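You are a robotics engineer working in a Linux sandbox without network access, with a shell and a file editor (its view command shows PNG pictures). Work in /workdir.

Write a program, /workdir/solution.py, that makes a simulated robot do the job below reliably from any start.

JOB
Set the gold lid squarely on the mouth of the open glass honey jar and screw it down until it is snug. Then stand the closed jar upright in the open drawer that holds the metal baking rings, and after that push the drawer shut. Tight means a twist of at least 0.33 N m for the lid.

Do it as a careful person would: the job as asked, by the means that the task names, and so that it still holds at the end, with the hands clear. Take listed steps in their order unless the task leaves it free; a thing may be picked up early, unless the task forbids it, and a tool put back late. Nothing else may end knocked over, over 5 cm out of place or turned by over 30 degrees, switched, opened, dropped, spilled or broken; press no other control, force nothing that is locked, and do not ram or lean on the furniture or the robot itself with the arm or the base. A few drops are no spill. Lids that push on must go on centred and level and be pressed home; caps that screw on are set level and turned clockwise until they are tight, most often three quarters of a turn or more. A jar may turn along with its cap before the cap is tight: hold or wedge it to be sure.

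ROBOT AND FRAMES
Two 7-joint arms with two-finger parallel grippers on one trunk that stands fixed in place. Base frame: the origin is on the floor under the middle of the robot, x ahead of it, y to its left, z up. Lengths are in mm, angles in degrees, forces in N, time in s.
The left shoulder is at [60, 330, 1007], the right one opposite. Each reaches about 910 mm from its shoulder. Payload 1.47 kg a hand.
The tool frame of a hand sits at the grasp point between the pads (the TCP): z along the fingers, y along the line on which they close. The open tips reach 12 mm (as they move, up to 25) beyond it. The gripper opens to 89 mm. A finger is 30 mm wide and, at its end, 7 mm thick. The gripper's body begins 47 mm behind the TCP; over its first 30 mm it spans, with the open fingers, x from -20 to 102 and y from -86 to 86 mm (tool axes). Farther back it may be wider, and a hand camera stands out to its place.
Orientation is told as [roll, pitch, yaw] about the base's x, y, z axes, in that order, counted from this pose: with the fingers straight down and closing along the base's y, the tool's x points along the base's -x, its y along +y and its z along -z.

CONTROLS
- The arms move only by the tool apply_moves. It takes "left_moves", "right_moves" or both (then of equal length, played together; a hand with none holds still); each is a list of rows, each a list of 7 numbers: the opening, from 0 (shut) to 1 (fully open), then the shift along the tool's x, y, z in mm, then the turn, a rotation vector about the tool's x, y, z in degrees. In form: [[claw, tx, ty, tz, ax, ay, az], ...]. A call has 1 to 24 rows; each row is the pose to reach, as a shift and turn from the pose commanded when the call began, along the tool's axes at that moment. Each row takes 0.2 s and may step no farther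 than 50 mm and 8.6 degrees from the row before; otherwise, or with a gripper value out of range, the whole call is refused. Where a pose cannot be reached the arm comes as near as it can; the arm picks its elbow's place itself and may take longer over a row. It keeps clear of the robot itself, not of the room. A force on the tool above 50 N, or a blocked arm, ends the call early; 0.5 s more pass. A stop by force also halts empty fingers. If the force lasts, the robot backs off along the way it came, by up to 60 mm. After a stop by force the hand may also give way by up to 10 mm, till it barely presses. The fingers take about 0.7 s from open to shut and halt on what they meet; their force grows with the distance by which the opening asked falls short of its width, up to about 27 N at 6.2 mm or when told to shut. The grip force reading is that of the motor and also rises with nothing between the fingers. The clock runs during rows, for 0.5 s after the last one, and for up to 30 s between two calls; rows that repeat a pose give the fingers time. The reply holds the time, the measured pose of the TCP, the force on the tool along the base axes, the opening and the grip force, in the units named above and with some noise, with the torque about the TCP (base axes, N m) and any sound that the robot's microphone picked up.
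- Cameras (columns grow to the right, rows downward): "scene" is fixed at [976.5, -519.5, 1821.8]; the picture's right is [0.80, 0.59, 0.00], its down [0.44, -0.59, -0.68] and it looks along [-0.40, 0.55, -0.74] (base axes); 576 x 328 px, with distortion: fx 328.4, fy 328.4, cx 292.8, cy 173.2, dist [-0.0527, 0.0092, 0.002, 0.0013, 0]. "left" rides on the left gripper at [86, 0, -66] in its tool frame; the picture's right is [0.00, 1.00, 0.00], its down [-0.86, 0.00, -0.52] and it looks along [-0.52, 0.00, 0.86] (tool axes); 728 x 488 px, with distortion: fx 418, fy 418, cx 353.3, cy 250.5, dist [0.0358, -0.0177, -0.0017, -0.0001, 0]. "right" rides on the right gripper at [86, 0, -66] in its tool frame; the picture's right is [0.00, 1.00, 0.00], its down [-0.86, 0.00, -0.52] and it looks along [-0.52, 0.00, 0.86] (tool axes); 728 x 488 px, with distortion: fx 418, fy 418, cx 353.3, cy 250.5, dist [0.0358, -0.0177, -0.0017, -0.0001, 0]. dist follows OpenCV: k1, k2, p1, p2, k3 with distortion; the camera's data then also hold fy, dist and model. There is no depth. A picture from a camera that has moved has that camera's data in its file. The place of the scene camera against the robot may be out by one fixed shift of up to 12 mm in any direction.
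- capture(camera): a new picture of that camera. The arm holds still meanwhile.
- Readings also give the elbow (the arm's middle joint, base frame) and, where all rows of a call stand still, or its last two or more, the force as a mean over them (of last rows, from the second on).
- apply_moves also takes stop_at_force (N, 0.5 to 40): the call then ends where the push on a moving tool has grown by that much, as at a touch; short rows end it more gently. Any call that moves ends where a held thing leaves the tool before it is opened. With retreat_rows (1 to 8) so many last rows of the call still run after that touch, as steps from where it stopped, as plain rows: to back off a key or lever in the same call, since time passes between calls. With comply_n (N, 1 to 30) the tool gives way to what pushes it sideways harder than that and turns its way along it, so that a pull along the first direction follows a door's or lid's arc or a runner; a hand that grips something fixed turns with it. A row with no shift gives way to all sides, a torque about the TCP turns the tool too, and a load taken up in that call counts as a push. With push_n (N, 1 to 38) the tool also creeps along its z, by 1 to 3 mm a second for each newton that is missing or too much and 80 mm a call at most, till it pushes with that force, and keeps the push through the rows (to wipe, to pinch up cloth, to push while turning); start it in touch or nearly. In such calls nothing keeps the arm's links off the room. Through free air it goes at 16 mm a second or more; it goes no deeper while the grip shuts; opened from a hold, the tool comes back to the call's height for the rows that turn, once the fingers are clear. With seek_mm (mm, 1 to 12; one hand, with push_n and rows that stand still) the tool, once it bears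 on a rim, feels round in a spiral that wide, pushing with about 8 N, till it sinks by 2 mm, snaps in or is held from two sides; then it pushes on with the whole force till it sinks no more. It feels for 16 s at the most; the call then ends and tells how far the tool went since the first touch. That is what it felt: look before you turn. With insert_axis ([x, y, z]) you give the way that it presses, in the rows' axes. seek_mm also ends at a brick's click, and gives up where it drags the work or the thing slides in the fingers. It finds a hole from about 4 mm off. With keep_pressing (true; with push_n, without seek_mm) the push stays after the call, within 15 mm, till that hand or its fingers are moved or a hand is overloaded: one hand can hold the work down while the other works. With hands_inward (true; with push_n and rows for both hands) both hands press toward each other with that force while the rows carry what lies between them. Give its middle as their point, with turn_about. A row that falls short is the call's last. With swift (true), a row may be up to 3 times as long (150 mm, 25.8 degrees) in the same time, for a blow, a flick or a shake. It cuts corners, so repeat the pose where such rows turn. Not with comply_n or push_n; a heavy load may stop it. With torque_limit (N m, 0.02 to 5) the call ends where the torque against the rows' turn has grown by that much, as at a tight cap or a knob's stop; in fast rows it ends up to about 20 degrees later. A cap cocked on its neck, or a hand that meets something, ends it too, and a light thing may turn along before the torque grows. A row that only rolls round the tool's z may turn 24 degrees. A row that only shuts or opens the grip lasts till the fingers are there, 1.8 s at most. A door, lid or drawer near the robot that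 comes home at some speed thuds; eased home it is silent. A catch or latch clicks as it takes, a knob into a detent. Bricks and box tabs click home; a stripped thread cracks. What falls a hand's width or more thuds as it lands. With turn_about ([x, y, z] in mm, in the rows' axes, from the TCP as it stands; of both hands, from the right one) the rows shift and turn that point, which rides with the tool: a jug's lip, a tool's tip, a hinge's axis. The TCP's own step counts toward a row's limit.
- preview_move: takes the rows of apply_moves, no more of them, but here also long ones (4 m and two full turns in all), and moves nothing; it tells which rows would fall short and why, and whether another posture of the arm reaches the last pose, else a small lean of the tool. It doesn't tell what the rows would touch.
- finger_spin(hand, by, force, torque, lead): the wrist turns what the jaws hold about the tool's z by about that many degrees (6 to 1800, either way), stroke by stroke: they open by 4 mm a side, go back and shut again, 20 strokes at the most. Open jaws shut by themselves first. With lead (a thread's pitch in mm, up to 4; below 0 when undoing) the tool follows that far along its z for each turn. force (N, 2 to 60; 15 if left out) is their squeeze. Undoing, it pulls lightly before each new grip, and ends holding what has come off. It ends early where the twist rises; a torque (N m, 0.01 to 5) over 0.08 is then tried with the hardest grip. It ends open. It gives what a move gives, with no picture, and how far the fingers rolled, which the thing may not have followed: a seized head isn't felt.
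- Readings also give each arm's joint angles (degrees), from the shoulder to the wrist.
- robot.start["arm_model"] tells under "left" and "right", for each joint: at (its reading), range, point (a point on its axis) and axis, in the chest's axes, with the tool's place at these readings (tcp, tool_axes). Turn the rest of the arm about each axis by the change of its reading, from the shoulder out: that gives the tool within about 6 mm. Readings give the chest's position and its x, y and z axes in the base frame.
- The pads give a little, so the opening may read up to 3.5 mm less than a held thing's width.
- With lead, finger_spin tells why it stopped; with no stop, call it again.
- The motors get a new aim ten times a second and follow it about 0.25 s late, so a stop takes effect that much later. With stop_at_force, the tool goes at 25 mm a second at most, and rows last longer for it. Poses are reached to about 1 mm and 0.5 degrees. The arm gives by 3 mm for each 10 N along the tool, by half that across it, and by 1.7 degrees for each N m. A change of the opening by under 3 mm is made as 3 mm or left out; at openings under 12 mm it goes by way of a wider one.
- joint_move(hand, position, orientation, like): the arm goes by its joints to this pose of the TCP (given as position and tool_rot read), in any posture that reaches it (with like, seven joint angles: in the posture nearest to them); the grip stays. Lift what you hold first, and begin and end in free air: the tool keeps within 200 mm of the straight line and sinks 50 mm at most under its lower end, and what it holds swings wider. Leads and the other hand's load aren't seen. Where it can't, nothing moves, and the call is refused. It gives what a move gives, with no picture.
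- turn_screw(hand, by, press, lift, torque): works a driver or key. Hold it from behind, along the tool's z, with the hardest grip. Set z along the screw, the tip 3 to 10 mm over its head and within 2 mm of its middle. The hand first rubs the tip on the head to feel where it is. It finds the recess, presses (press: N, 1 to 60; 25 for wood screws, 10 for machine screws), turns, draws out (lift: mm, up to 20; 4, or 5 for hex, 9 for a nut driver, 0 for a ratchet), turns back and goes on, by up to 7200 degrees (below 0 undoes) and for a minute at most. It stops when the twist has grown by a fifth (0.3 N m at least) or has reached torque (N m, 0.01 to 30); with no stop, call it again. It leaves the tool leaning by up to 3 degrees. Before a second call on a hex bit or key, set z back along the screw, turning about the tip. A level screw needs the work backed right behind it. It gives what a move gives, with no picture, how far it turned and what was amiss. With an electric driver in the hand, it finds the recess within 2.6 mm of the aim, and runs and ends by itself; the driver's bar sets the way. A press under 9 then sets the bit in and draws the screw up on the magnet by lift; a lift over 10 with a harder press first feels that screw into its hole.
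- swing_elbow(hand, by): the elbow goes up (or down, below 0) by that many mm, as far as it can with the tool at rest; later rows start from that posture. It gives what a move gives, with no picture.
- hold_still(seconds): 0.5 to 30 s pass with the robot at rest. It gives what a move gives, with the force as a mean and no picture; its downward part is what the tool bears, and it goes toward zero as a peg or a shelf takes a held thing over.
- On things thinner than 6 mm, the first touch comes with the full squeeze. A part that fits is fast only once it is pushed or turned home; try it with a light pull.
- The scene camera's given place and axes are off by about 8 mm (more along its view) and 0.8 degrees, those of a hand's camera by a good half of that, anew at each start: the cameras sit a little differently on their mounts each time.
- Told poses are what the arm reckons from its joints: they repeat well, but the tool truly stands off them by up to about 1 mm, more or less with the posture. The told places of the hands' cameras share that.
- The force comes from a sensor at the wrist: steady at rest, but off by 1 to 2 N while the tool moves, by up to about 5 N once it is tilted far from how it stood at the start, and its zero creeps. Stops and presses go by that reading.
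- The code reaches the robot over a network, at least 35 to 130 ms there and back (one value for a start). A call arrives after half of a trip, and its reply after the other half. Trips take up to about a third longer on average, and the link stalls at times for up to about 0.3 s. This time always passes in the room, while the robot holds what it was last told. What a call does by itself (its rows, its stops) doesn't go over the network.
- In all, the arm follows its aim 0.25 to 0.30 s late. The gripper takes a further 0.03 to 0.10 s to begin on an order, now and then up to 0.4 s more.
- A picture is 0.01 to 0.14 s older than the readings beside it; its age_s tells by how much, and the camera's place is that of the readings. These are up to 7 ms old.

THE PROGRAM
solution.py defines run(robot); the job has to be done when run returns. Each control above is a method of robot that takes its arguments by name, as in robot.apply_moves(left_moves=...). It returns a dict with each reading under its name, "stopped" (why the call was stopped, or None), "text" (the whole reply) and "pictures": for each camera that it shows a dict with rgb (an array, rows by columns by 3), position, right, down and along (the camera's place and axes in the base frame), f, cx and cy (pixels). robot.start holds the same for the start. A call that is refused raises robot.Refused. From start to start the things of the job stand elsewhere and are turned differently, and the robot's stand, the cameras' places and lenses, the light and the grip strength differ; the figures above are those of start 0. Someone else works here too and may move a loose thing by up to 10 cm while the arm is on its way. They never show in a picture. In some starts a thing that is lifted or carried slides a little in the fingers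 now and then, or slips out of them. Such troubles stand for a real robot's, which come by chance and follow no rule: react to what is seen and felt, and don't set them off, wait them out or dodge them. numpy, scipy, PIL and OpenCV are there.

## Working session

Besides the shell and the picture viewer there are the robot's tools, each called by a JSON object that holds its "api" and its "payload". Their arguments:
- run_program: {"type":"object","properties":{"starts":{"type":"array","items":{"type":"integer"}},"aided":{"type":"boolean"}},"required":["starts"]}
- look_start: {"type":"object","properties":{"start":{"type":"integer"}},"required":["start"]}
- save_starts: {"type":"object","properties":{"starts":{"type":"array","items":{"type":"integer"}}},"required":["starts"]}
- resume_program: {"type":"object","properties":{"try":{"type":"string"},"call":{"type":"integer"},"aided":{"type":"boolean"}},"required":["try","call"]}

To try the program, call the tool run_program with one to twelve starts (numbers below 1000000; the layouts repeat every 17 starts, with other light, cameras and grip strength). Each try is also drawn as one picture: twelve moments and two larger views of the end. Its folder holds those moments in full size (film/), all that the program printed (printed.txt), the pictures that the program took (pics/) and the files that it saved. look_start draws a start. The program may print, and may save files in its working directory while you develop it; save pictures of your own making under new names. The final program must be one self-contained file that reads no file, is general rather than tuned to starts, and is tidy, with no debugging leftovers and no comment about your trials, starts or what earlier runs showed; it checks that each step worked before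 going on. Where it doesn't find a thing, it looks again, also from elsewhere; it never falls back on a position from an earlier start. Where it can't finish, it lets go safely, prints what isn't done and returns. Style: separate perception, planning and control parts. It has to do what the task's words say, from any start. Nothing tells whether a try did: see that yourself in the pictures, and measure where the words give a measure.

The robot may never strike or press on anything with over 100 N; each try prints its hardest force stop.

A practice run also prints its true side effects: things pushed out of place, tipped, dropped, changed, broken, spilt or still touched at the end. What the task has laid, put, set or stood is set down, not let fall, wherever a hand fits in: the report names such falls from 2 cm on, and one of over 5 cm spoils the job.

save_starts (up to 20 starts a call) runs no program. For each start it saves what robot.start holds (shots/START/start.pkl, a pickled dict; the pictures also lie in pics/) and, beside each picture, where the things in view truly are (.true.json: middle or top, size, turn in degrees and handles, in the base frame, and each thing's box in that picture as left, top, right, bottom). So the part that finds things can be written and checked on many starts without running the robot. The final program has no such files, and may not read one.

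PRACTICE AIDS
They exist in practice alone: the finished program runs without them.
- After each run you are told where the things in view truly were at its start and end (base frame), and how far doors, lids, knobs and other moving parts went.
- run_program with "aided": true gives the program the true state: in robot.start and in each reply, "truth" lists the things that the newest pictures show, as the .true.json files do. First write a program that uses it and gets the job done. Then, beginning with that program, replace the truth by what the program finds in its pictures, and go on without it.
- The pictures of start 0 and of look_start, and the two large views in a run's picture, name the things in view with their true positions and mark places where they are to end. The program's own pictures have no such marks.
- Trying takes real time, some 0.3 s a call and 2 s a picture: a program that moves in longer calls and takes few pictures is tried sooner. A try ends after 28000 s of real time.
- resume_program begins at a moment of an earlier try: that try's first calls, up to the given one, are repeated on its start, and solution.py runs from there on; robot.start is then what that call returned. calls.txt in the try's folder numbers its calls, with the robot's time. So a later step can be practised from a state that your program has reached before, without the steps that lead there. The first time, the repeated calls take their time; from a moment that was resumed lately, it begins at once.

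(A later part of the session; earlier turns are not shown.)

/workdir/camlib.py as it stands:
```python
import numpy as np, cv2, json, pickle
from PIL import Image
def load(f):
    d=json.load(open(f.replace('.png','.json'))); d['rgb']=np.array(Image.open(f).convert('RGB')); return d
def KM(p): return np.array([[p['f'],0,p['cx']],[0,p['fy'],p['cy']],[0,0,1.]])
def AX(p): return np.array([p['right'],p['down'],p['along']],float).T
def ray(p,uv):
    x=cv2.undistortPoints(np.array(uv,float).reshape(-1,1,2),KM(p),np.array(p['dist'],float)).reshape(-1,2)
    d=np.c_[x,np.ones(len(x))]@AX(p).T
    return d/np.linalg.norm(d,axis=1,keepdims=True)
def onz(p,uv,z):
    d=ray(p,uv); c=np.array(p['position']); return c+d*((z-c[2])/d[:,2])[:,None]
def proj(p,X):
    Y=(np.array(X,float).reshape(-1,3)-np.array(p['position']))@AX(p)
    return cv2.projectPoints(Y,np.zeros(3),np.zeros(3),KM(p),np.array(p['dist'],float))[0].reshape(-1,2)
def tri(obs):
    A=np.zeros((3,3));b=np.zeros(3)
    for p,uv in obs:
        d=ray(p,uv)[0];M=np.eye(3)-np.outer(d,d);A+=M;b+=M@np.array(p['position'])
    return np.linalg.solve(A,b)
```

{"api": "run_program", "payload": {"starts": [1,4,7,9,10,12,14,15], "aided": true}}

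```text
start 1: the program ran to its end; ended at 31 s after 26 calls; force stops 0; side effects: none; picture: runs/007_start1/film.png
truly, at the start (base frame, mm): honey jar middle [560.0, -130.0, 958.0], turned -86.0 degrees; u tin drawer top [585.0, -505.0, 739.0], turned -90.0 degrees; mould drawer middle [519.0, -505.0, 766.0], slid to 200.0 (shut 0.0, open 380.0)
truly, at the end (base frame, mm): honey jar middle [560.0, -130.0, 958.0], turned -86.0 degrees; u tin drawer top [585.0, -505.0, 739.0], turned -90.0 degrees; mould drawer middle [519.0, -505.0, 766.0], slid to 200.0 (shut 0.0, open 380.0); lid middle [680.0, -80.0, 917.0], turned 180.0 degrees; muffin ring middle [637.0, -315.0, 751.0], turned -81.0 degrees; muffin ring middle [634.0, -440.0, 751.0], turned -99.0 degrees; muffin ring middle [524.0, -442.0, 751.0], turned -86.0 degrees
truly, parts that move: mould drawer slides from 0 (shut) to 380 (open) mm: 200 at the start, 200 to 200 on the way, 200 at the end; spoon drawer slides from 0 (shut) to 380 (open) mm: 0 at the start, 0 to 0 on the way, 0 at the end
unreachable [ 679.  -80. 1130.]
l go t3.0 p[ 320.5  -11.  1129.8] psi180.0 tau0.0 F[0.3 0.1 0.1] T[-0.02  0.04  0.  ] gap88.8 gf0.0 q[  44   -8    8   99    1   89 -128] 
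l jar t7.4 p[ 560.  -130.3 1129.9] psi-42.4 tau34.8 F[ 0.3  0.  -0.1] T[ 0.    0.03 -0.03] gap88.8 gf0.1 q[46 15 -4 86  2 44 -1] 
l jar t9.9 p[ 560.4 -129.6 1039.8] psi-42.5 tau35.2 F[ 0.1 -0.1  0.1] T[ 0.01  0.01 -0.02] gap88.8 gf0.0 q[46 16 -4 99  2 30 -1] 
l jar t12.1 p[ 560.3 -130.4 1012.2] psi-43.0 tau35.2 F[0.4 0.1 0.2] T[ 0.    0.06 -0.05] gap88.8 gf0.0 q[ 48  18  -6 102   4  26  -3] 
l go t14.8 p[ 560.1 -130.5 1129.8] psi-43.0 tau35.1 F[0.4 0.  0.1] T[ 0.02  0.05 -0.03] gap88.8 gf0.2 q[48 15 -6 86  2 44 -2] 
l go t19.2 p[ 398.8  450.3 1199. ] psi20.1 tau-0.3 F[0.4 0.2 0. ] T[-0.03  0.06 -0.01] gap88.8 gf0.2 q[ 26 -22 -33  95 -12 103  13]

start 4: the program ran to its end; ended at 30 s after 27 calls; force stops 0; side effects: none; picture: runs/007_start4/film.png
truly, at the start (base frame, mm): honey jar middle [737.0, 238.0, 958.0], turned 102.0 degrees; u tin drawer top [842.0, -84.0, 739.0], turned -45.0 degrees; mould drawer middle [795.0, -131.0, 766.0], slid to 200.0 (shut 0.0, open 380.0)
truly, at the end (base frame, mm): honey jar middle [737.0, 238.0, 958.0], turned 102.0 degrees; u tin drawer top [842.0, -84.0, 739.0], turned -45.0 degrees; mould drawer middle [795.0, -131.0, 766.0], slid to 200.0 (shut 0.0, open 380.0); lid middle [608.0, 283.0, 917.0], turned -135.0 degrees; muffin ring middle [724.0, 67.0, 751.0], turned -36.0 degrees; muffin ring middle [810.0, -24.0, 751.0], turned -54.0 degrees; muffin ring middle [734.0, -103.0, 751.0], turned -41.0 degrees; spoon drawer middle [502.0, 445.0, 766.0], slid to 0.0 (shut 0.0, open 380.0)
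truly, parts that move: mould drawer slides from 0 (shut) to 380 (open) mm: 200 at the start, 200 to 200 on the way, 200 at the end; spoon drawer slides from 0 (shut) to 380 (open) mm: 0 at the start, 0 to 0 on the way, 0 at the end
[607.94765543 282.98841944   0.        ] [608.0, 283.0, 917.0]
l go t5.7 p[ 608.2  283.  1130.2] psi-5.0 tau-0.2 F[ 0.  -0.2  0. ] T[0.02 0.   0.  ] gap88.9 gf0.1 q[ 6 18 -1 67  1 95  0] 
l jar t7.5 p[ 736.5  238.  1129.3] psi-7.7 tau35.1 F[1.  0.6 0.2] T[-0.07  0.12 -0.08] gap88.9 gf0.0 q[ 8 15  0 86  0 44  0] 
l jar t10.0 p[ 737.6  237.8 1039.8] psi-7.7 tau35.1 F[1.1 0.8 0.4] T[-0.09  0.15 -0.11] gap88.9 gf0.0 q[ 8 17  0 98  0 30  0] 
l jar t12.3 p[ 736.6  238.2 1011.4] psi-7.7 tau35.0 F[0.9 0.6 0.3] T[-0.07  0.12 -0.09] gap88.9 gf0.1 q[  8  18   0 101   0  26   0] 
l go t15.0 p[ 736.6  238.3 1130.3] psi-7.7 tau35.0 F[0.9 0.6 0.4] T[-0.08  0.14 -0.1 ] gap88.9 gf0.1 q[ 8 15  0 85  0 44  0] 
l go t18.3 p[ 399.7  450.4 1199.7] psi19.9 tau-0.1 F[ 0.1 -0.1  0.2] T[ 0.02  0.01 -0.01] gap88.9 gf0.0 q[ -4 -18 -12  96  -4 102   4]

start 7: the program ran to its end; ended at 71 s after 55 calls; force stops 0; side effects: none; picture: runs/007_start7/film.png
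truly, at the start (base frame, mm): honey jar middle [712.0, 210.0, 958.0], turned 24.0 degrees; u tin drawer top [771.0, -14.0, 739.0], turned -45.0 degrees; mould drawer middle [725.0, -60.0, 766.0], slid to 200.0 (shut 0.0, open 380.0); night light middle [565.0, 840.0, 980.0], turned -45.0 degrees; potted lemon tree middle [611.0, 921.0, 1281.0], turned -135.0 degrees; plug-in charger middle [655.0, 782.0, 980.0], turned -45.0 degrees
truly, at the end (base frame, mm): honey jar middle [712.0, 210.0, 958.0], turned 24.0 degrees; mould drawer middle [725.0, -60.0, 766.0], slid to 200.0 (shut 0.0, open 380.0); lid middle [537.0, 354.0, 917.0], turned -135.0 degrees; muffin ring middle [676.0, -20.0, 751.0], turned -41.0 degrees; spoon drawer middle [431.0, 516.0, 766.0], slid to 0.0 (shut 0.0, open 380.0)
truly, parts that move: mould drawer slides from 0 (shut) to 380 (open) mm: 200 at the start, 200 to 200 on the way, 200 at the end; spoon drawer slides from 0 (shut) to 380 (open) mm: 0 at the start, 0 to 0 on the way, 0 at the end
[536.94765543 352.98841944   0.        ] [537.0, 354.0, 917.0]
l lid t6.2 p[ 537.2  352.4 1039.6] psi2.7 tau0.1 F[-0.1 -0.1  0.2] T[ 0.01 -0.01  0.  ] gap88.9 gf0.1 q[-10   0   8 106   0  75   0] 
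l lid t11.4 p[ 537.2  353.1 1040.2] psi123.0 tau0.1 F[ 0.1 -0.3  0. ] T[0.04 0.01 0.  ] gap88.9 gf0.1 q[-10   0   7 105   0  75 120] 
l lid t20.3 p[ 537.   353.9 1040.3] psi-117.1 tau0.1 F[0.  0.  0.1] T[ 0.   -0.01  0.  ] gap88.9 gf0.1 q[  -8    0    5  105    0   75 -120] 
l lid t22.9 p[536.6 351.4 944.7] psi-117.6 tau0.1 F[ 0.  -0.2  0. ] T[0.01 0.   0.  ] gap88.9 gf0.0 q[  -8    3    5  118    0   60 -120] 
l lid t27.1 p[537.2 353.9 944.9] psi-37.2 tau-0.2 F[ 0.2 -0.2 -0.1] T[0.02 0.03 0.  ] gap88.9 gf0.0 q[ -6   3   3 117   0  60 -40] 
l lid t31.2 p[537.3 353.1 945. ] psi43.1 tau0.2 F[ 0.1 -0.2  0. ] T[ 0.02  0.01 -0.01] gap88.9 gf0.1 q[ -4   3   1 117   0  60  40] 
l lid t35.2 p[536.2 353.  944.5] psi122.6 tau-0.1 F[0.2 0.  0.1] T[0.01 0.02 0.01] gap88.9 gf0.0 q[ -2   3  -1 118   0  60 120] 
l lid t40.4 p[537.4 353.1 945.5] psi2.9 tau25.2 F[-0.2  0.   0.6] T[-0.01  0.02  0.  ] gap88.9 gf0.0 q[  6 -11  -8 142  -4  24   3] 
l lid t43.0 p[ 537.   353.2 1040.5] psi2.8 tau29.8 F[ 0.1 -0.1  0.5] T[0.01 0.05 0.03] gap88.9 gf0.1 q[  3 -20  -5 137  -3  34   2] 
l go t45.6 p[ 536.6  353.2 1130.6] psi2.8 tau30.1 F[ 0.2 -0.3  0.4] T[0.04 0.04 0.02] gap88.9 gf0.1 q[  3 -22  -5 124  -3  49   2] 
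l jar t48.0 p[ 712.1  208.9 1128.9] psi-10.7 tau34.8 F[-0.2 -0.3  0.8] T[0.04 0.03 0.04] gap88.9 gf0.1 q[ 9 11  2 91  0 43  0] 
l jar t50.6 p[ 712.4  210.6 1040.2] psi-10.6 tau34.8 F[-0.1 -0.1  0.6] T[0.02 0.02 0.01] gap88.9 gf0.1 q[  9  13   2 103   0  29   0] 
l jar t52.8 p[ 711.8  209.5 1011.3] psi-10.2 tau35.2 F[ 0.1 -0.1  0.9] T[0.02 0.08 0.  ] gap88.9 gf0.1 q[ 10  15   1 106  -2  24   2] 
l go t55.5 p[ 711.8  210.1 1130. ] psi-10.1 tau35.1 F[ 0.  -0.2  0.7] T[0.03 0.06 0.02] gap88.9 gf0.2 q[ 9 11  2 91  0 43  1] 
l go t58.8 p[ 399.9  451.2 1200. ] psi19.8 tau0.4 F[ 0.1 -0.1 -0.1] T[ 0.02  0.01 -0.01] gap88.9 gf0.0 q[ -4 -18 -12  96  -4 101   4]

start 9: the program ran to its end; ended at 70 s after 55 calls; force stops 0; side effects: none; picture: runs/007_start9/film.png
truly, at the start (base frame, mm): honey jar middle [727.0, 38.0, 958.0], turned -137.0 degrees; u tin drawer top [842.0, -84.0, 739.0], turned -45.0 degrees; mould drawer middle [795.0, -131.0, 766.0], slid to 200.0 (shut 0.0, open 380.0); lid middle [608.0, 283.0, 917.0], turned -135.0 degrees
truly, at the end (base frame, mm): honey jar middle [727.0, 38.0, 958.0], turned -137.0 degrees; mould drawer middle [795.0, -131.0, 766.0], slid to 200.0 (shut 0.0, open 380.0); lid middle [608.0, 283.0, 917.0], turned -135.0 degrees; muffin ring middle [703.0, -134.0, 751.0], turned -41.0 degrees
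truly, parts that move: mould drawer slides from 0 (shut) to 380 (open) mm: 200 at the start, 200 to 200 on the way, 200 at the end; spoon drawer slides from 0 (shut) to 380 (open) mm: 0 at the start, 0 to 0 on the way, 0 at the end
[607.94765543 282.98841944   0.        ] [608.0, 283.0, 917.0]
l lid t6.4 p[ 607.8  284.  1038.7] psi-4.6 tau-0.1 F[ 0.4  0.2 -0.2] T[-0.03  0.05  0.02] gap88.8 gf0.0 q[ 8 14 -4 87  1 79  0] 
l lid t11.3 p[ 607.6  283.  1039.7] psi115.1 tau0.0 F[-0.4  0.2 -0.1] T[-0.04 -0.04  0.  ] gap88.8 gf0.0 q[ 17  15 -14  87   4  79 118] 
l lid t19.7 p[ 607.7  282.5 1040.9] psi-124.7 tau-0.0 F[0. 0. 0.] T[-0.02  0.01  0.  ] gap88.8 gf0.0 q[  -2   14    9   87   -2   79 -118] 
l lid t22.2 p[608.  283.7 944.1] psi-124.6 tau-0.0 F[-0.4  0.2  0.2] T[-0.05 -0.05  0.  ] gap88.8 gf0.1 q[  -3   16    9  100   -3   64 -118] 
l lid t26.1 p[608.  282.6 944.9] psi-45.1 tau0.0 F[-0.1  0.1  0. ] T[-0.03 -0.02  0.  ] gap88.8 gf0.0 q[  5  16   0 100   0  64 -40] 
l lid t30.2 p[607.9 283.1 944.6] psi35.0 tau-0.1 F[-0.1  0.   0. ] T[ 0.   -0.02  0.  ] gap88.8 gf0.0 q[ 12  16  -8 100   3  64  38] 
l lid t34.3 p[608. 283. 945.] psi115.5 tau-0.1 F[-0.4 -0.1 -0.1] T[ 0.   -0.05  0.01] gap88.8 gf0.1 q[ 20  17 -17 100   5  64 117] 
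l lid t39.4 p[608.  283.5 945.4] psi-5.1 tau25.3 F[ 0.3  0.4 -0.6] T[-0.07  0.01 -0.02] gap88.8 gf0.0 q[ 13   2  -8 128   0  25  -1] 
l lid t41.8 p[ 608.3  282.3 1040.3] psi-5.0 tau29.7 F[ 0.1  0.5 -0.6] T[-0.08 -0.03 -0.04] gap88.8 gf0.0 q[ 13  -6  -8 123  -1  33   1] 
l go t44.3 p[ 608.2  282.2 1130.7] psi-5.0 tau29.5 F[ 0.4  0.6 -0.4] T[-0.1   0.02 -0.06] gap88.8 gf0.0 q[ 12  -8  -7 110  -2  48   1] 
l jar t46.7 p[ 727.3   38.1 1129.3] psi-23.7 tau34.8 F[ 1.1  1.  -0.3] T[-0.13  0.12 -0.12] gap88.8 gf0.1 q[22 26  3 70 -2 49  1] 
l jar t49.2 p[ 727.3   38.1 1039.4] psi-23.6 tau35.4 F[ 0.2  0.8 -0.2] T[-0.12  0.01 -0.08] gap88.8 gf0.1 q[22 26  3 85 -2 34  1] 
l jar t51.3 p[ 727.1   37.8 1011.4] psi-23.7 tau34.8 F[0.6 1.  0.2] T[-0.12  0.08 -0.1 ] gap88.8 gf0.1 q[21 27  3 87 -2 31  1] 
l go t54.0 p[ 726.5   38.1 1129.8] psi-23.7 tau34.8 F[ 0.2  0.8 -0.1] T[-0.1   0.01 -0.07] gap88.8 gf0.0 q[21 26  3 70 -2 49  1] 
l go t58.0 p[ 400.4  449.7 1200. ] psi20.0 tau0.1 F[-0.4 -0.4  0.8] T[ 0.03 -0.07  0.  ] gap88.8 gf0.1 q[  3 -18 -17  96  -5 102   6]

start 10: the program ran to its end; ended at 70 s after 55 calls; force stops 0; side effects: none; picture: runs/007_start10/film.png
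truly, at the start (base frame, mm): honey jar middle [801.0, 114.0, 958.0], turned -107.0 degrees; u tin drawer top [771.0, -14.0, 739.0], turned -45.0 degrees; mould drawer middle [725.0, -60.0, 766.0], slid to 200.0 (shut 0.0, open 380.0); lid middle [537.0, 354.0, 917.0], turned -135.0 degrees
truly, at the end (base frame, mm): honey jar middle [801.0, 114.0, 958.0], turned -107.0 degrees; mould drawer middle [725.0, -60.0, 766.0], slid to 200.0 (shut 0.0, open 380.0); lid middle [537.0, 354.0, 917.0], turned -135.0 degrees; muffin ring middle [662.0, -34.0, 751.0], turned -41.0 degrees; spoon drawer middle [431.0, 516.0, 766.0], slid to 0.0 (shut 0.0, open 380.0)
truly, parts that move: mould drawer slides from 0 (shut) to 380 (open) mm: 200 at the start, 200 to 200 on the way, 200 at the end; spoon drawer slides from 0 (shut) to 380 (open) mm: 0 at the start, 0 to 0 on the way, 0 at the end
[536.94765543 352.98841944   0.        ] [537.0, 354.0, 917.0]
l lid t6.5 p[ 536.4  352.6 1039.5] psi3.0 tau0.0 F[-0.4  0.  -0.3] T[-0.02 -0.04  0.01] gap88.8 gf0.1 q[ 10   0 -13 106   0  75   0] 
l lid t11.4 p[ 537.   353.1 1039.9] psi122.5 tau0.2 F[ 0.1 -0.2 -0.1] T[0.01 0.03 0.  ] gap88.8 gf0.0 q[  9   0 -12 105   0  75 120] 
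l lid t19.9 p[ 537.7  353.4 1040.2] psi-117.1 tau0.2 F[0.2 0.  0. ] T[0.   0.06 0.  ] gap88.8 gf0.1 q[   8    0  -11  105    0   75 -120] 
l lid t22.4 p[536.7 353.2 945.1] psi-117.0 tau0.2 F[ 0.   0.3 -0.1] T[-0.05  0.01  0.01] gap88.8 gf0.0 q[   7    3  -10  117    1   60 -120] 
l lid t26.4 p[536.7 353.3 945.2] psi-37.3 tau0.1 F[ 0.1 -0.1  0. ] T[0.03 0.01 0.  ] gap88.8 gf0.1 q[  8   3 -11 118   0  60 -40] 
l lid t30.5 p[537.  353.  944.6] psi42.5 tau0.1 F[ 0.1 -0.2 -0.1] T[0.03 0.03 0.  ] gap88.8 gf0.1 q[ 10   3 -12 117   0  60  40] 
l lid t34.6 p[537.1 352.8 945.6] psi123.0 tau-0.2 F[0.1 0.1 0. ] T[-0.02  0.03  0.  ] gap88.8 gf0.1 q[ 10   3 -14 117   1  60 119] 
l lid t39.7 p[537.3 353.  944.7] psi2.9 tau25.2 F[-0.6  0.8  0.3] T[-0.14 -0.06 -0.05] gap88.8 gf0.1 q[ 22 -12 -26 142 -12  24   9] 
l lid t42.2 p[ 536.8  352.6 1040.5] psi2.8 tau29.7 F[-0.7  0.8  0.6] T[-0.11 -0.04 -0.06] gap88.8 gf0.1 q[ 20 -22 -21 136 -15  35  11] 
l go t44.7 p[ 536.5  352.3 1130.9] psi2.8 tau29.7 F[-0.6  0.6  0.6] T[-0.09 -0.03 -0.04] gap88.8 gf0.1 q[ 21 -24 -19 123 -12  50   9] 
l jar t47.9 p[ 800.5  113.2 1130.1] psi-16.7 tau35.2 F[-0.6  0.6  0.7] T[-0.08 -0.01 -0.04] gap88.8 gf0.0 q[ 23  40 -14  48  12  57  -5] 
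l jar t50.4 p[ 800.7  114.2 1040.1] psi-16.2 tau35.2 F[-0.4  0.6  0. ] T[-0.09 -0.05 -0.04] gap88.8 gf0.1 q[ 25  37 -14  68  12  40  -6] 
l jar t52.7 p[ 800.6  113.6 1011.7] psi-16.2 tau34.8 F[-0.2  0.6  0.4] T[-0.09  0.01 -0.04] gap88.8 gf0.0 q[ 25  38 -13  72  12  37  -6] 
l go t55.4 p[ 800.7  113.4 1130. ] psi-16.2 tau34.9 F[-0.5  0.8  0.2] T[-0.12 -0.03 -0.05] gap88.8 gf0.1 q[ 23  41 -13  47  11  58  -4] 
l go t59.4 p[ 399.9  449.9 1201.2] psi20.0 tau0.1 F[ 0.3  0.1 -0.1] T[-0.02  0.04  0.  ] gap88.8 gf0.1 q[ 20 -20 -28  95 -10 103  11]

start 12: the program ran to its end; ended at 72 s after 55 calls; force stops 0; side effects: none; picture: runs/007_start12/film.png
truly, at the start (base frame, mm): honey jar middle [755.0, 229.0, 958.0], turned 72.0 degrees; u tin drawer top [771.0, -14.0, 739.0], turned -45.0 degrees; mould drawer middle [725.0, -60.0, 766.0], slid to 200.0 (shut 0.0, open 380.0); lid middle [537.0, 354.0, 917.0], turned -135.0 degrees
truly, at the end (base frame, mm): honey jar middle [755.0, 229.0, 958.0], turned 72.0 degrees; u tin drawer top [771.0, -14.0, 739.0], turned -45.0 degrees; mould drawer middle [725.0, -60.0, 766.0], slid to 200.0 (shut 0.0, open 380.0); lid middle [537.0, 354.0, 917.0], turned -135.0 degrees; muffin ring middle [753.0, 60.0, 751.0], turned -54.0 degrees; muffin ring middle [677.0, -19.0, 751.0], turned -41.0 degrees; spoon drawer middle [431.0, 516.0, 766.0], slid to 0.0 (shut 0.0, open 380.0)
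truly, parts that move: mould drawer slides from 0 (shut) to 380 (open) mm: 200 at the start, 200 to 200 on the way, 200 at the end; spoon drawer slides from 0 (shut) to 380 (open) mm: 0 at the start, 0 to 0 on the way, 0 at the end
[536.94765543 352.98841944   0.        ] [537.0, 354.0, 917.0]
l lid t6.4 p[ 536.5  353.5 1040.2] psi2.8 tau0.1 F[0.  0.1 0.4] T[-0.01  0.02  0.01] gap88.8 gf0.1 q[  6  -1  -9 106   0  75   0] 
l lid t11.4 p[ 537.3  353.1 1039.4] psi122.8 tau0.0 F[0.2 0.  0. ] T[-0.01  0.04  0.  ] gap88.8 gf0.0 q[  5   0  -8 105   0  75 120] 
l lid t20.3 p[ 536.4  352.9 1040. ] psi-117.1 tau-0.2 F[0.5 0.5 0.1] T[-0.07  0.06  0.  ] gap88.8 gf0.1 q[   4   -1   -7  106    0   75 -120] 
l lid t22.9 p[536.5 352.7 945.4] psi-117.5 tau0.1 F[-0.1  0.2 -0.3] T[-0.02 -0.01  0.01] gap88.8 gf0.0 q[   4    3   -7  117    0   60 -120] 
l lid t27.2 p[537.  352.8 944.5] psi-37.3 tau0.0 F[0.  0.5 0.4] T[-0.08  0.   -0.01] gap88.8 gf0.2 q[  5   3  -8 117   1  60 -40] 
l lid t31.5 p[537.8 353.  945. ] psi42.8 tau0.3 F[ 0.2  0.5 -0.2] T[-0.06  0.04  0.  ] gap88.8 gf0.0 q[  7   3 -10 118   0  59  40] 
l lid t35.6 p[536.  353.3 945.4] psi122.7 tau-0.3 F[-0.3  0.1  0.5] T[-0.01 -0.05 -0.01] gap88.8 gf0.1 q[  8   2 -11 118   1  60 119] 
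l lid t40.8 p[537.1 353.3 945.3] psi3.0 tau24.6 F[-0.3  0.3  0.4] T[-0.05 -0.02 -0.01] gap88.8 gf0.1 q[ 18 -12 -21 142  -9  25   7] 
l lid t43.5 p[ 537.2  352.5 1039.4] psi2.8 tau29.9 F[0.  0.1 0.4] T[-0.02  0.03 -0.02] gap88.8 gf0.0 q[ 16 -21 -18 137 -12  34   9] 
l go t46.2 p[ 536.6  353.  1129.9] psi2.8 tau30.1 F[-0.1  0.5  0.7] T[-0.07  0.04 -0.05] gap88.8 gf0.1 q[ 16 -24 -16 124 -10  49   8] 
l jar t48.6 p[ 755.1  228.3 1129. ] psi-8.5 tau34.8 F[-0.2  0.7  0.4] T[-0.07  0.01 -0.05] gap88.8 gf0.1 q[ 19  20 -13  79   7  47  -4] 
l jar t51.3 p[ 754.6  229.2 1039.6] psi-8.0 tau35.0 F[-0.1  0.7  0.6] T[-0.08  0.05 -0.05] gap88.8 gf0.0 q[ 21  21 -15  92   9  32  -6] 
l jar t53.6 p[ 754.9  229.2 1011.8] psi-8.5 tau35.0 F[0.1 0.5 0.5] T[-0.06  0.07 -0.04] gap88.8 gf0.1 q[ 20  23 -14  95  11  28  -7] 
l go t56.4 p[ 755.3  228.9 1130. ] psi-8.5 tau35.1 F[0.2 0.2 0.4] T[-0.01  0.07 -0.01] gap88.8 gf0.1 q[ 20  20 -15  79   8  46  -4] 
l go t59.9 p[ 399.   449.1 1200.1] psi19.9 tau0.2 F[0.  0.5 0.7] T[-0.08  0.    0.  ] gap88.8 gf0.1 q[ 15 -20 -25  96  -8 102   9]

start 14: the program ran to its end; ended at 68 s after 55 calls; force stops 0; side effects: none; picture: runs/007_start14/film.png
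truly, at the start (base frame, mm): honey jar middle [634.0, 132.0, 958.0], turned 92.0 degrees; u tin drawer top [771.0, -14.0, 739.0], turned -45.0 degrees; mould drawer middle [725.0, -60.0, 766.0], slid to 200.0 (shut 0.0, open 380.0); lid middle [537.0, 354.0, 917.0], turned -135.0 degrees
truly, at the end (base frame, mm): honey jar middle [634.0, 132.0, 958.0], turned 92.0 degrees; mould drawer middle [725.0, -60.0, 766.0], slid to 200.0 (shut 0.0, open 380.0); lid middle [537.0, 354.0, 917.0], turned -135.0 degrees; muffin ring middle [677.0, -19.0, 751.0], turned -41.0 degrees; spoon drawer middle [431.0, 516.0, 766.0], slid to 0.0 (shut 0.0, open 380.0)
truly, parts that move: mould drawer slides from 0 (shut) to 380 (open) mm: 200 at the start, 200 to 200 on the way, 200 at the end; spoon drawer slides from 0 (shut) to 380 (open) mm: 0 at the start, 0 to 0 on the way, 0 at the end
[536.94765543 352.98841944   0.        ] [537.0, 354.0, 917.0]
l lid t6.2 p[ 536.4  353.3 1039.8] psi2.8 tau0.1 F[-0.1 -0.1  0.1] T[ 0.02 -0.01  0.  ] gap88.8 gf0.1 q[  7  -1 -10 106   0  75   0] 
l lid t11.1 p[ 536.8  353.3 1040.2] psi122.6 tau0.0 F[ 0.1 -0.1  0. ] T[ 0.02  0.01 -0.02] gap88.8 gf0.0 q[  6   0  -9 105   0  75 120] 
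l lid t19.5 p[ 536.5  353.6 1040.5] psi-117.1 tau-0.0 F[ 0.2 -0.2  0.3] T[ 0.04  0.03 -0.01] gap88.8 gf0.1 q[   6    0   -8  105    0   75 -120] 
l lid t22.0 p[536.6 352.9 944.9] psi-117.0 tau-0.0 F[ 0.  -0.1  0.4] T[0.02 0.   0.  ] gap88.8 gf0.2 q[   5    3   -8  117    0   60 -120] 
l lid t25.9 p[537.3 353.  945.1] psi-37.3 tau-0.1 F[ 0.1 -0.2 -0.1] T[ 0.04  0.01 -0.01] gap88.8 gf0.1 q[  6   3  -9 117   1  60 -41] 
l lid t30.0 p[537.1 352.8 944.4] psi42.7 tau0.2 F[ 0.1 -0.3 -0.1] T[ 0.05  0.01 -0.01] gap88.8 gf0.1 q[  8   3 -10 118   1  59  40] 
l lid t34.0 p[537.  353.2 945.4] psi122.7 tau-0.0 F[ 0.2 -0.6  0.4] T[0.09 0.02 0.  ] gap88.8 gf0.0 q[  9   3 -12 117   1  60 119] 
l lid t39.2 p[537.  353.2 945.2] psi2.8 tau25.1 F[-0.4 -0.5  0.8] T[ 0.09 -0.06  0.01] gap88.8 gf0.0 q[ 20 -12 -23 142 -10  24   8] 
l lid t41.7 p[ 537.   352.3 1040. ] psi2.9 tau29.9 F[ 0.  -0.5  0.5] T[ 0.09 -0.02  0.01] gap88.8 gf0.1 q[ 18 -21 -19 137 -13  34  10] 
l go t44.2 p[ 537.3  351.9 1130. ] psi2.8 tau29.8 F[-0.1 -0.2  0.7] T[ 0.05 -0.01  0.01] gap88.8 gf0.1 q[ 18 -23 -17 123 -11  50   8] 
l jar t46.5 p[ 633.7  132.  1129.9] psi-18.9 tau34.9 F[-0.3 -0.2  0.3] T[ 0.07 -0.05  0.04] gap88.8 gf0.0 q[ 29   0 -10 105   0  41   0] 
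l jar t49.0 p[ 634.   132.1 1039.7] psi-19.5 tau34.9 F[ 0.  -0.7  0.6] T[0.13 0.02 0.06] gap88.8 gf0.1 q[ 28   3  -9 116   2  26  -2] 
l jar t51.1 p[ 633.2  132.5 1012.1] psi-18.9 tau35.2 F[-0.1 -0.3  0.5] T[0.08 0.01 0.03] gap88.8 gf0.0 q[ 28   4  -9 119   1  21  -1] 
l go t53.7 p[ 633.7  132.3 1129.4] psi-18.9 tau35.1 F[ 0.1 -0.3  0.5] T[0.07 0.02 0.03] gap88.8 gf0.0 q[ 28   0  -8 105   0  40   0] 
l go t56.9 p[ 400.   450.  1200.2] psi20.0 tau0.2 F[ 0.4 -0.4  0.1] T[0.05 0.07 0.  ] gap88.8 gf0.1 q[ 15 -20 -25  96  -8 102   9]

start 15: the program ran to its end; ended at 72 s after 55 calls; force stops 0; side effects: none; picture: runs/007_start15/film.png
truly, at the start (base frame, mm): honey jar middle [718.0, 100.0, 958.0], turned -155.0 degrees; u tin drawer top [842.0, -84.0, 739.0], turned -45.0 degrees; mould drawer middle [795.0, -131.0, 766.0], slid to 200.0 (shut 0.0, open 380.0); lid middle [608.0, 283.0, 917.0], turned -135.0 degrees
truly, at the end (base frame, mm): honey jar middle [718.0, 100.0, 958.0], turned -155.0 degrees; mould drawer middle [795.0, -131.0, 766.0], slid to 200.0 (shut 0.0, open 380.0); lid middle [608.0, 283.0, 917.0], turned -135.0 degrees
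truly, parts that move: mould drawer slides from 0 (shut) to 380 (open) mm: 200 at the start, 200 to 200 on the way, 200 at the end; spoon drawer slides from 0 (shut) to 380 (open) mm: 0 at the start, 0 to 0 on the way, 0 at the end
[607.94765543 282.98841944   0.        ] [608.0, 283.0, 917.0]
l lid t6.5 p[ 607.9  283.4 1039.6] psi-4.6 tau-0.3 F[-0.1  0.1  0.2] T[-0.01 -0.01  0.01] gap88.7 gf0.1 q[ 6 14 -1 87  0 79  0] 
l lid t11.6 p[ 608.2  282.9 1040.4] psi115.0 tau-0.2 F[ 0.  -0.2 -0.4] T[0.03 0.   0.  ] gap88.7 gf0.1 q[ 15  14 -12  87   3  78 118] 
l lid t20.3 p[ 607.8  282.8 1039.9] psi-124.6 tau-0.3 F[0.1 0.  0.1] T[0.   0.01 0.01] gap88.7 gf0.1 q[  -4   14   11   88   -3   78 -118] 
l lid t23.0 p[607.3 283.1 944.7] psi-125.0 tau0.1 F[-0.3  0.3 -0.2] T[-0.04 -0.04  0.  ] gap88.7 gf0.0 q[  -4   17   10  100   -3   64 -118] 
l lid t27.3 p[608.5 283.3 944.5] psi-44.8 tau0.3 F[-0.2  0.3  0.4] T[-0.04 -0.03  0.  ] gap88.7 gf0.0 q[  3  16   2 100   0  63 -40] 
l lid t31.6 p[607.8 282.5 945.5] psi35.2 tau0.0 F[-0.3  0.1 -0.1] T[-0.01 -0.04  0.  ] gap88.7 gf0.1 q[ 11  16  -7 100   2  64  39] 
l lid t35.7 p[607.6 283.  944.9] psi115.3 tau-0.2 F[0.  0.3 0.3] T[-0.03  0.   -0.01] gap88.7 gf0.1 q[ 18  17 -16 100   5  64 117] 
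l lid t41.0 p[608.6 283.6 945.2] psi-4.6 tau25.2 F[-0.1  0.4 -0.2] T[-0.05 -0.02 -0.02] gap88.7 gf0.1 q[ 11   2  -6 128   0  25   1] 
l lid t43.7 p[ 607.2  283.2 1040.7] psi-5.1 tau29.9 F[-0.2  0.2 -0.2] T[-0.03 -0.03 -0.01] gap88.7 gf0.0 q[ 11  -6  -6 124  -1  33   0] 
l go t46.4 p[ 607.6  283.2 1129.6] psi-5.1 tau30.0 F[ 0.2  0.5 -0.3] T[-0.07  0.   -0.04] gap88.7 gf0.1 q[ 11  -8  -6 111  -1  47   1] 
l jar t48.6 p[ 718.2   99.5 1129.1] psi-19.0 tau34.9 F[ 0.3  0.  -0.2] T[ 0.    0.02 -0.01] gap88.7 gf0.1 q[18 19  2 81 -1 46  1] 
l jar t51.3 p[ 717.8  100.5 1039.7] psi-19.5 tau35.0 F[-0.1  0.4 -0.2] T[-0.05 -0.02 -0.03] gap88.7 gf0.1 q[17 20  2 94 -1 31  0] 
l jar t53.6 p[ 717.2   99.7 1011.2] psi-19.5 tau34.9 F[-0.4  0.4 -0.5] T[-0.07 -0.07 -0.03] gap88.7 gf0.0 q[18 21  2 97 -1 27  1] 
l go t56.5 p[ 717.8  100.3 1129.7] psi-19.5 tau34.8 F[-0.1 -0.1 -0.1] T[ 0.   -0.02  0.  ] gap88.7 gf0.0 q[17 19  2 81  0 46  0] 
l go t60.3 p[ 398.6  448.4 1200.1] psi20.2 tau0.1 F[-0.1 -0.2  0.1] T[ 0.03 -0.01 -0.01] gap88.7 gf0.1 q[  4 -19 -17  96  -6 102   7]
```

```bash
cd /workdir && cat > dv.py <<'E'
import pickle,glob,numpy as np,cv2
from PIL import Image
def D(s): return pickle.load(open(f'/workdir/runs/007_start{s}/data.pkl','rb'))
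S=[1,4,7,9,10,12,14,15]
def tile(ims,nc,sc,out='/workdir/w/m.png',labels=None):
    ims=[cv2.resize(np.ascontiguousarray(i),None,fx=sc,fy=sc,interpolation=cv2.INTER_AREA if sc<1 else cv2.INTER_CUBIC) for i in ims]
    h=max(i.shape[0] for i in ims);w=max(i.shape[1] for i in ims)
    W=np.zeros((h*((len(ims)+nc-1)//nc),w*nc,3),np.uint8)
    for k,i in enumerate(ims):
        if i.ndim==2: i=np.dstack([i]*3)
        if labels: cv2.putText(i,str(labels[k]),(3,12),0,0.42,(0,255,0))
        W[h*(k//nc):h*(k//nc)+i.shape[0],w*(k%nc):w*(k%nc)+i.shape[1]]=i
    Image.fromarray(W).save(out)
E
python3 -c "
from dv import *
from camlib import AX
ims=[]
for s in (1,9,12):
    d=D(s)
    ims+=[x['pic']['rgb'] for x in d if x['tag']=='jar']+[x['pic']['rgb'] for x in d if x['tag']=='drawer'][:2]
tile(ims,5,0.52)
for x in D(9)[::2]: print(x['side'],np.round(x['R'].T@(x['pic']['position']-x['p']),2),np.round((x['R'].T@AX(x['pic']))[:,2],4))
"
```

```text
left [ 85.71  -0.1  -64.4 ] [-0.5177  0.0016  0.8555]
left [ 85.8   -0.27 -64.8 ] [-5.17e-01 -4.00e-04  8.56e-01]
left [ 8.605e+01  5.000e-02 -6.430e+01] [-5.157e-01  5.000e-04  8.567e-01]
left [ 85.64  -0.16 -64.45] [-0.5193  0.0015  0.8546]
left [ 85.27  -0.23 -64.33] [-0.5182  0.0017  0.8552]
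left [ 8.520e+01  4.000e-02 -6.444e+01] [-0.5179  0.0018  0.8554]
left [ 85.11   0.12 -64.7 ] [-0.5173  0.0017  0.8558]
right [ 86.92   0.62 -65.78] [-5.184e-01  5.000e-04  8.552e-01]
right [ 86.71   0.27 -65.93] [-0.5183  0.0009  0.8551]
```

View /workdir/w/m.png

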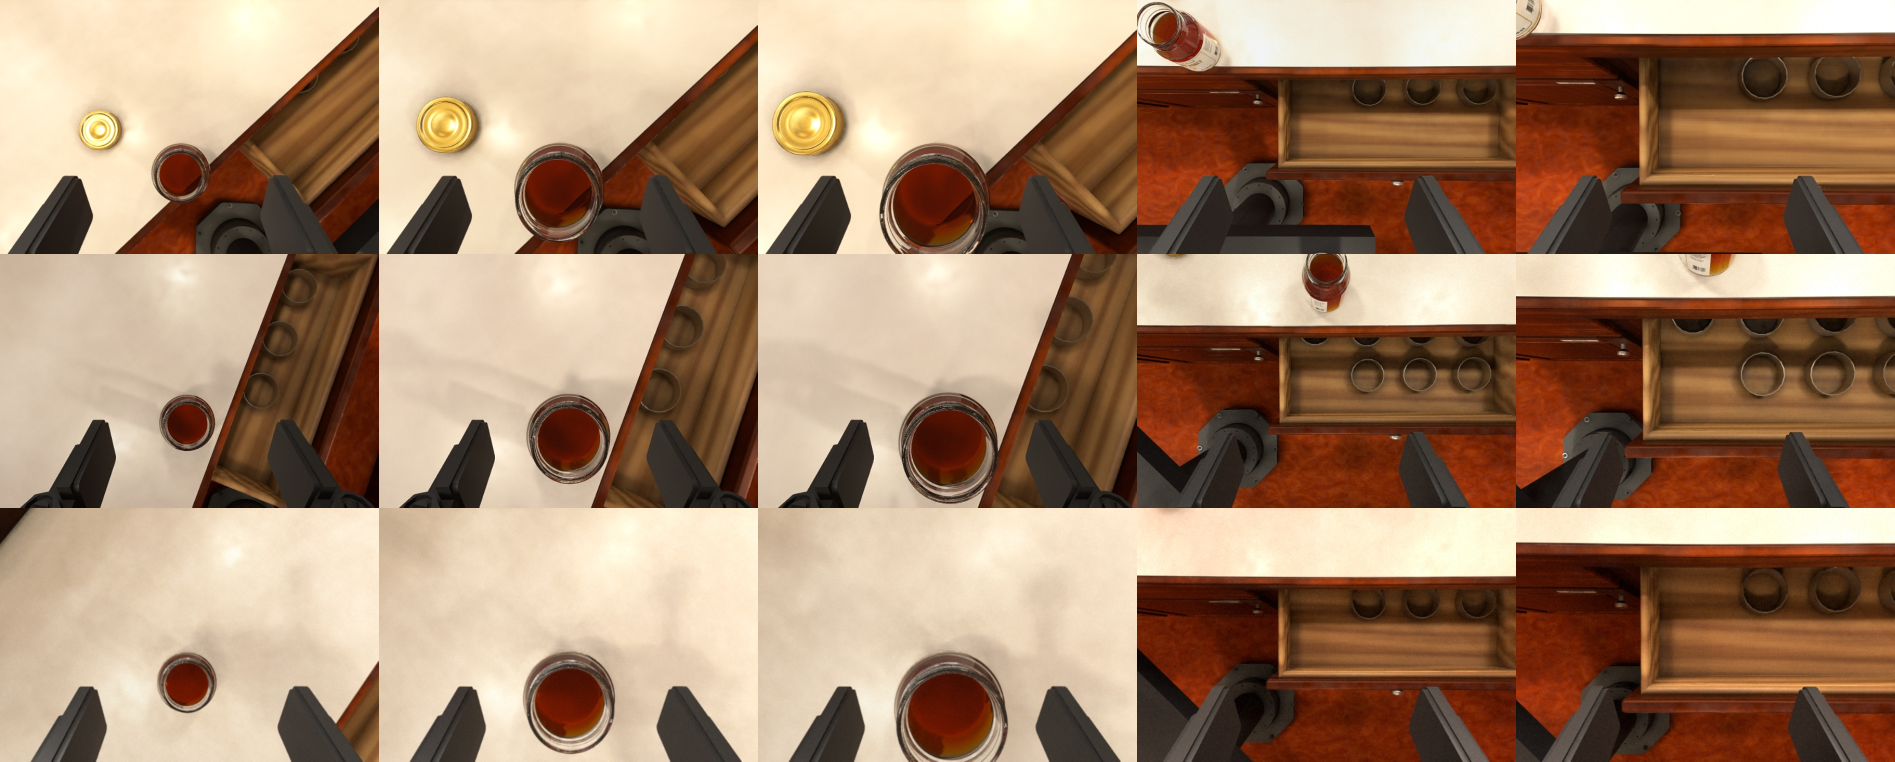

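```bash
mkdir -p /workdir/src && cd /workdir && cat > src/a_head.py <<'E'
"""Close the honey jar with its lid, stand it in the open drawer and push the drawer shut.

One hand (the holder) grips the jar from the side while the other (the capper) sets the lid on
and screws it down. Lengths are in mm, angles in degrees, forces in N, twists in N m.
"""
from dataclasses import dataclass, replace
from itertools import product

import cv2
import numpy as np
from scipy.optimize import least_squares
from scipy.spatial.transform import Rotation

UP = np.array([0.0, 0.0, 1.0])
SIDES = ("left", "right")

# Shapes of the things, as (height, radius) from their foot upward.
LID_PROFILE = ((0.0, 29.7), (12.0, 29.7), (13.5, 28.6))
JAR_PROFILE = ((1.0, 32.5), (5.0, 35.0), (61.0, 35.0), (79.0, 28.5), (94.5, 28.0), (96.0, 27.0))
LID_HEIGHT, LID_RADIUS = 14.0, 29.7
JAR_HEIGHT, JAR_RADIUS = 96.0, 35.0

# The hand: its camera's mount and the straight edges that a finger shows to that camera.
FULL_GAP = 89.0
CAMERA_PLACE = np.array([86.0, 0.0, -65.5])
CAMERA_AXES = np.array([[0.0, -0.856, -0.517], [1.0, 0.0, 0.0], [0.0, -0.517, 0.856]])
FINGER_EDGES = (((-15.0, 0.0, -22.0), (-15.0, 0.0, 7.0)),
                ((-11.0, 0.0, 11.0), (11.0, 0.0, 11.0)),
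                ((15.5, 3.0, 11.5), (15.5, 6.5, 11.5)),
                ((16.0, 7.2, 8.0), (16.0, 7.2, 1.0)))


def unit(v):
    return v / np.linalg.norm(v, axis=-1, keepdims=True)


def ramp(value, low, high):
    return np.clip((value - low) / (high - low), 0.0, 1.0)

E
cat > src/b_percept.py <<'E'

# ------------------------------------------------------------------------------------------------
# Perception
# ------------------------------------------------------------------------------------------------

class View:
    """A picture together with the place and the lens of the camera that took it."""

    def __init__(self, picture, position=None, axes=None):
        self.rgb = cv2.GaussianBlur(np.asarray(picture["rgb"], np.float32), (0, 0), 0.7)
        self.position = np.array(picture["position"], float) if position is None else position
        told = np.column_stack([picture[key] for key in ("right", "down", "along")])
        self.axes = told if axes is None else axes
        self.focal = np.array([picture["f"], picture.get("fy", picture["f"])], float)
        self.centre = np.array([picture["cx"], picture["cy"]], float)
        self.dist = np.array(picture.get("dist", np.zeros(5)), float)
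        self.size = np.array(self.rgb.shape[1::-1])

    def project(self, points):
        """Pixels of points; those behind the camera or far aside come out far off the picture."""
        local = (points - self.position) @ self.axes
        x, y = np.moveaxis(local[..., :2] / np.maximum(local[..., 2:], 1.0), -1, 0)
        k1, k2, p1, p2, k3 = self.dist
        r2 = np.minimum(x * x + y * y, 2.0)
        gain = 1 + r2 * (k1 + r2 * (k2 + r2 * k3))
        near = r2 < 2.0
        u = x * gain + near * (2 * p1 * x * y + p2 * (r2 + 2 * x * x))
        v = y * gain + near * (2 * p2 * x * y + p1 * (r2 + 2 * y * y))
        return np.stack([u, v], -1) * self.focal + self.centre

    def rays(self, pixels):
        plain = (np.reshape(pixels, (-1, 1, 2)) - self.centre) / self.focal
        plain = cv2.undistortPoints(plain, np.eye(3), self.dist)[:, 0]
        return unit(np.column_stack([plain, np.ones(len(plain))]) @ self.axes.T)

    def on_level(self, pixels, z):
        """Where the rays through these pixels meet the level plane at height z."""
        rays = self.rays(pixels)
        return self.position + rays * (z - self.position[2]) / np.minimum(rays[:, 2:], -0.02)

    def contains(self, pixels, margin=1):
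        return np.all((pixels >= margin) & (pixels < self.size - 1 - margin), axis=-1)

    def sample(self, pixels, image=None):
        grid = np.clip(pixels, -5, self.size + 5).astype(np.float32)
        image = self.rgb if image is None else image
        return cv2.remap(image, grid, None, cv2.INTER_LINEAR, borderMode=cv2.BORDER_REPLICATE)


def whiteness(rgb):
    """1 for the pale worktop, also in shade; 0 for what is dark or strongly coloured."""
    low, high = rgb.min(-1), rgb.max(-1)
    return ramp(low, 70, 105) * ramp(low / (high + 1), 0.5, 0.62)


def goldness(rgb):
    r, g, b = np.moveaxis(rgb, -1, 0)
    return ramp((g - b) / (g + 12), 0.28, 0.42) * ramp(g / (r + 1), 0.52, 0.64)


def redness(rgb):
    r, g, b = np.moveaxis(rgb, -1, 0)
    return ramp((r - np.maximum(g, b)) / (r + 12), 0.25, 0.42)


def find_edges(view, pixels, normals, reach, membership):
    """Along each outward normal, find where a region ends. Gives offsets and a found flag."""
    steps = np.arange(-reach - 4, reach + 4.1, 0.5)
    tracks = pixels[:, None] + normals[:, None] * steps[:, None]
    colours = view.sample(tracks)
    member = membership(colours)
    window = np.r_[np.ones(6), np.zeros(3), -np.ones(6)][None] / 6
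    drop = cv2.filter2D(member.astype(np.float32), -1, window, borderType=cv2.BORDER_REPLICATE)
    slope = np.linalg.norm(np.gradient(colours, axis=1), axis=-1)
    strength = slope * np.maximum(drop, 0) * view.contains(tracks, 3)
    best = strength[:, 8:-8].argmax(1) + 8
    rows = np.arange(len(pixels))[:, None]
    around = best[:, None] + np.arange(-3, 4)
    peak = slope[rows, around]
    weights = np.maximum(peak - 0.5 * peak.max(1, keepdims=True), 1e-6)
    offsets = (weights * steps[around]).sum(1) / weights.sum(1)
    return offsets, (drop[rows[:, 0], best] > 0.3) & (strength[rows[:, 0], best] > 1.5)


def fit_outline(view, outline, guess, spread, reaches, membership):
    """Fit a model to the edges of a region.

    outline(params) gives a function from params to the pixels of the model's outline, and the
    outward normals there. Returns the params and, for each point, whether an edge confirms it.
    """
    guess = params = np.array(guess, float)
    for reach in reaches:
        pixels_of, normals = outline(params)
        pixels = pixels_of(params)
        offsets, found = find_edges(view, pixels, normals, reach, membership)
        if found.sum() < 8:
            return params, np.zeros(len(found), bool)
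        edges = pixels + normals * offsets[:, None]

        def misses(p):
            return ((pixels_of(p) - edges) * normals).sum(1)

        def residuals(p):
            miss = misses(p)[found] / (0.2 * reach)
            return np.r_[np.sign(miss) * np.sqrt(np.log1p(miss ** 2)), 0.5 * (p - guess) / spread]

        params = least_squares(residuals, params, method="lm", max_nfev=200).x
    return params, found & (np.abs(misses(params)) < 0.5 * reaches[-1])


def round_outline(view, profile):
    """Outline model of an upright round thing; params are its foot and its lean about x and y."""
    turn = np.radians(np.arange(0, 360, 3))
    shape = np.concatenate([np.column_stack([r * np.cos(turn), r * np.sin(turn), 0 * turn + h])
                            for h, r in profile])
    tangents = np.cross(UP, unit(shape * [1, 1, 0]))

    def pixels(points, p):
        lean = Rotation.from_rotvec([p[3], p[4], 0], degrees=True)
        return view.project(lean.apply(points) + p[:3])

    def outline(params):
        flat = pixels(shape, params)
        hull = cv2.convexHull(flat.astype(np.float32), returnPoints=False)[:, 0]
        along = unit(pixels(shape[hull] + 0.1 * tangents[hull], params) - flat[hull] + 1e-9)
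        normals = along[:, ::-1] * [1, -1]
        normals *= np.sign(((flat[hull] - flat[hull].mean(0)) * normals).sum(1))[:, None]
        return (lambda p: pixels(shape[hull], p)), normals

    return outline

E
cat > dev.py <<'E'
import glob
_src=''.join(open(f).read() for f in sorted(glob.glob('/workdir/src/*.py')))
exec(compile(_src,'/workdir/w/all.py','exec'))
open('/workdir/w/all.py','w').write(_src)
E
cat > t_ba.py <<'E'
from dev import *
from dv import *
def mkview(x,m,told=False):
    if told:
        v=View(x['pic']); v.position=v.position+v.axes@m[:3]; v.axes=v.axes@Rotation.from_rotvec(m[3:],degrees=True).as_matrix(); return v
    A=x['R']@CAMERA_AXES
    return View(x['pic'],x['p']+x['R']@CAMERA_PLACE+A@m[:3],A@Rotation.from_rotvec(m[3:],degrees=True).as_matrix())
def collect(s,prof):
    obs=[]
    for x in D(s):
        if x['tag']!='lid': continue
        lid=np.array([t for t in x['truth'] if t['name']=='lid'][0]['centre'])-[0,0,7]
        v=mkview(x,np.zeros(6)); o=round_outline(v,prof)
        p,ok=fit_outline(v,o,[*lid,0,0],np.array([10,10,10,.01,.01]),(24,10,4,2),goldness)
        f,n=o(p); px=f(p); off,found=find_edges(v,px,n,2,goldness)
        obs.append((x,(px+n*off[:,None])[found],p,ok.mean()))
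    return obs,lid
def hullres(v,prof,foot,E):
    turn=np.radians(np.arange(0,360,2))
    P=np.concatenate([np.column_stack([r*np.cos(turn),r*np.sin(turn),0*turn+h]) for h,r in prof])+foot
    F=v.project(P); a=np.radians(np.arange(0,360,2.));N=np.c_[np.cos(a),np.sin(a)]
    return (E@N.T-(F@N.T).max(0)).max(1)
if __name__=='__main__':
  res={}
  for s in (7,9,10,12,14,15):
    obs,lid=collect(s,LID_PROFILE)
    for told in(False,True):
        base=[mkview(o[0],np.zeros(6),told) for o in obs]; b0=[(v.position.copy(),v.axes.copy()) for v in base]
        def r(q):
            out=[]
            prof=((0,q[9]),(q[10],q[9]),(q[10]+1.5,q[9]-1.1))
            for o,v,(P,A) in zip(obs,base,b0):
                v.position=P+A@q[:3]; v.axes=A@Rotation.from_rotvec(q[3:6],degrees=True).as_matrix()
                out.append(hullres(v,prof,q[6:9],o[1]))
            return np.concatenate(out+[[(q[8]-910)*10]])
        q=least_squares(r,np.r_[np.zeros(6),lid,29.7,12],loss='soft_l1',f_scale=.5).x
        print(s,told,q.round(2),'rms',np.sqrt(np.mean(r(q)**2)).round(2),'sup',np.round(min(o[3] for o in obs),2))
        if not told: res[s]=q
  pickle.dump(res,open('w/ba.pkl','wb'))
E
python3 t_ba.py
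```

```text
7 False [-2.8600e+00 -3.1000e-01  3.3100e+00 -4.4000e-01  1.8000e-01 -2.8000e-01
  5.3724e+02  3.5340e+02  9.0813e+02  2.8840e+01  1.3860e+01] rms 2.07 sup 0.48
7 True [-2.9100e+00 -5.3000e-01  4.2800e+00 -4.4000e-01  2.2000e-01 -1.7000e-01
  5.3746e+02  3.5336e+02  9.0654e+02  2.8890e+01  1.3740e+01] rms 2.2 sup 0.48
9 False [-5.3500e+00  1.0500e+00 -1.2230e+01 -5.2000e-01  3.0000e-01 -5.0000e-02
  6.0777e+02  2.8290e+02  9.0692e+02  2.8810e+01  1.4400e+01] rms 1.46 sup 0.48
9 True [-5.3200e+00  9.5000e-01 -1.3410e+01 -6.0000e-01  2.7000e-01 -1.8000e-01
  6.0732e+02  2.8250e+02  9.0638e+02  2.8850e+01  1.4720e+01] rms 1.56 sup 0.48
10 False [ 2.8200e+00 -1.0900e+00 -1.2000e+00 -2.1000e-01  7.0000e-02 -2.9000e-01
  5.3714e+02  3.5348e+02  9.0721e+02  2.8580e+01  1.3880e+01] rms 2.27 sup 0.5
10 True [ 3.0900e+00 -1.2800e+00 -9.6000e-01 -2.5000e-01  4.0000e-02 -9.0000e-02
  5.3703e+02  3.5387e+02  9.0605e+02  2.8650e+01  1.4150e+01] rms 2.51 sup 0.5
12 False [-5.2800e+00 -1.7000e-01  3.4300e+00  2.3000e-01  4.0000e-01 -2.8000e-01
  5.3773e+02  3.5314e+02  9.0956e+02  2.8400e+01  1.3270e+01] rms 2.28 sup 0.46
12 True [-4.8800e+00  1.7000e-01  4.3300e+00  3.2000e-01  2.8000e-01 -1.0000e-01
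  5.3760e+02  3.5297e+02  9.0854e+02  2.8350e+01  1.3240e+01] rms 2.3 sup 0.46
14 False [ 5.3700e+00 -9.6000e-01  5.7800e+00 -8.6000e-01  3.0000e-02 -1.3000e-01
  5.3735e+02  3.5362e+02  9.0911e+02  2.8850e+01  1.3940e+01] rms 1.01 sup 0.62
14 True [ 4.8200e+00 -9.2000e-01  6.8200e+00 -7.6000e-01  2.0000e-01 -4.7000e-01
  5.3766e+02  3.5385e+02  9.0784e+02  2.8910e+01  1.3710e+01] rms 1.24 sup 0.62
15 False [ 5.8000e-01 -5.7400e+00 -1.0300e+00 -9.2000e-01 -1.0000e-01  1.2000e-01
  6.0813e+02  2.8305e+02  9.0747e+02  2.8810e+01  1.4230e+01] rms 1.54 sup 0.56
15 True [ 2.7000e-01 -5.6100e+00 -5.1000e-01 -9.3000e-01 -2.0000e-02  1.4000e-01
  6.0815e+02  2.8321e+02  9.0671e+02  2.8750e+01  1.4360e+01] rms 1.67 sup 0.56
```

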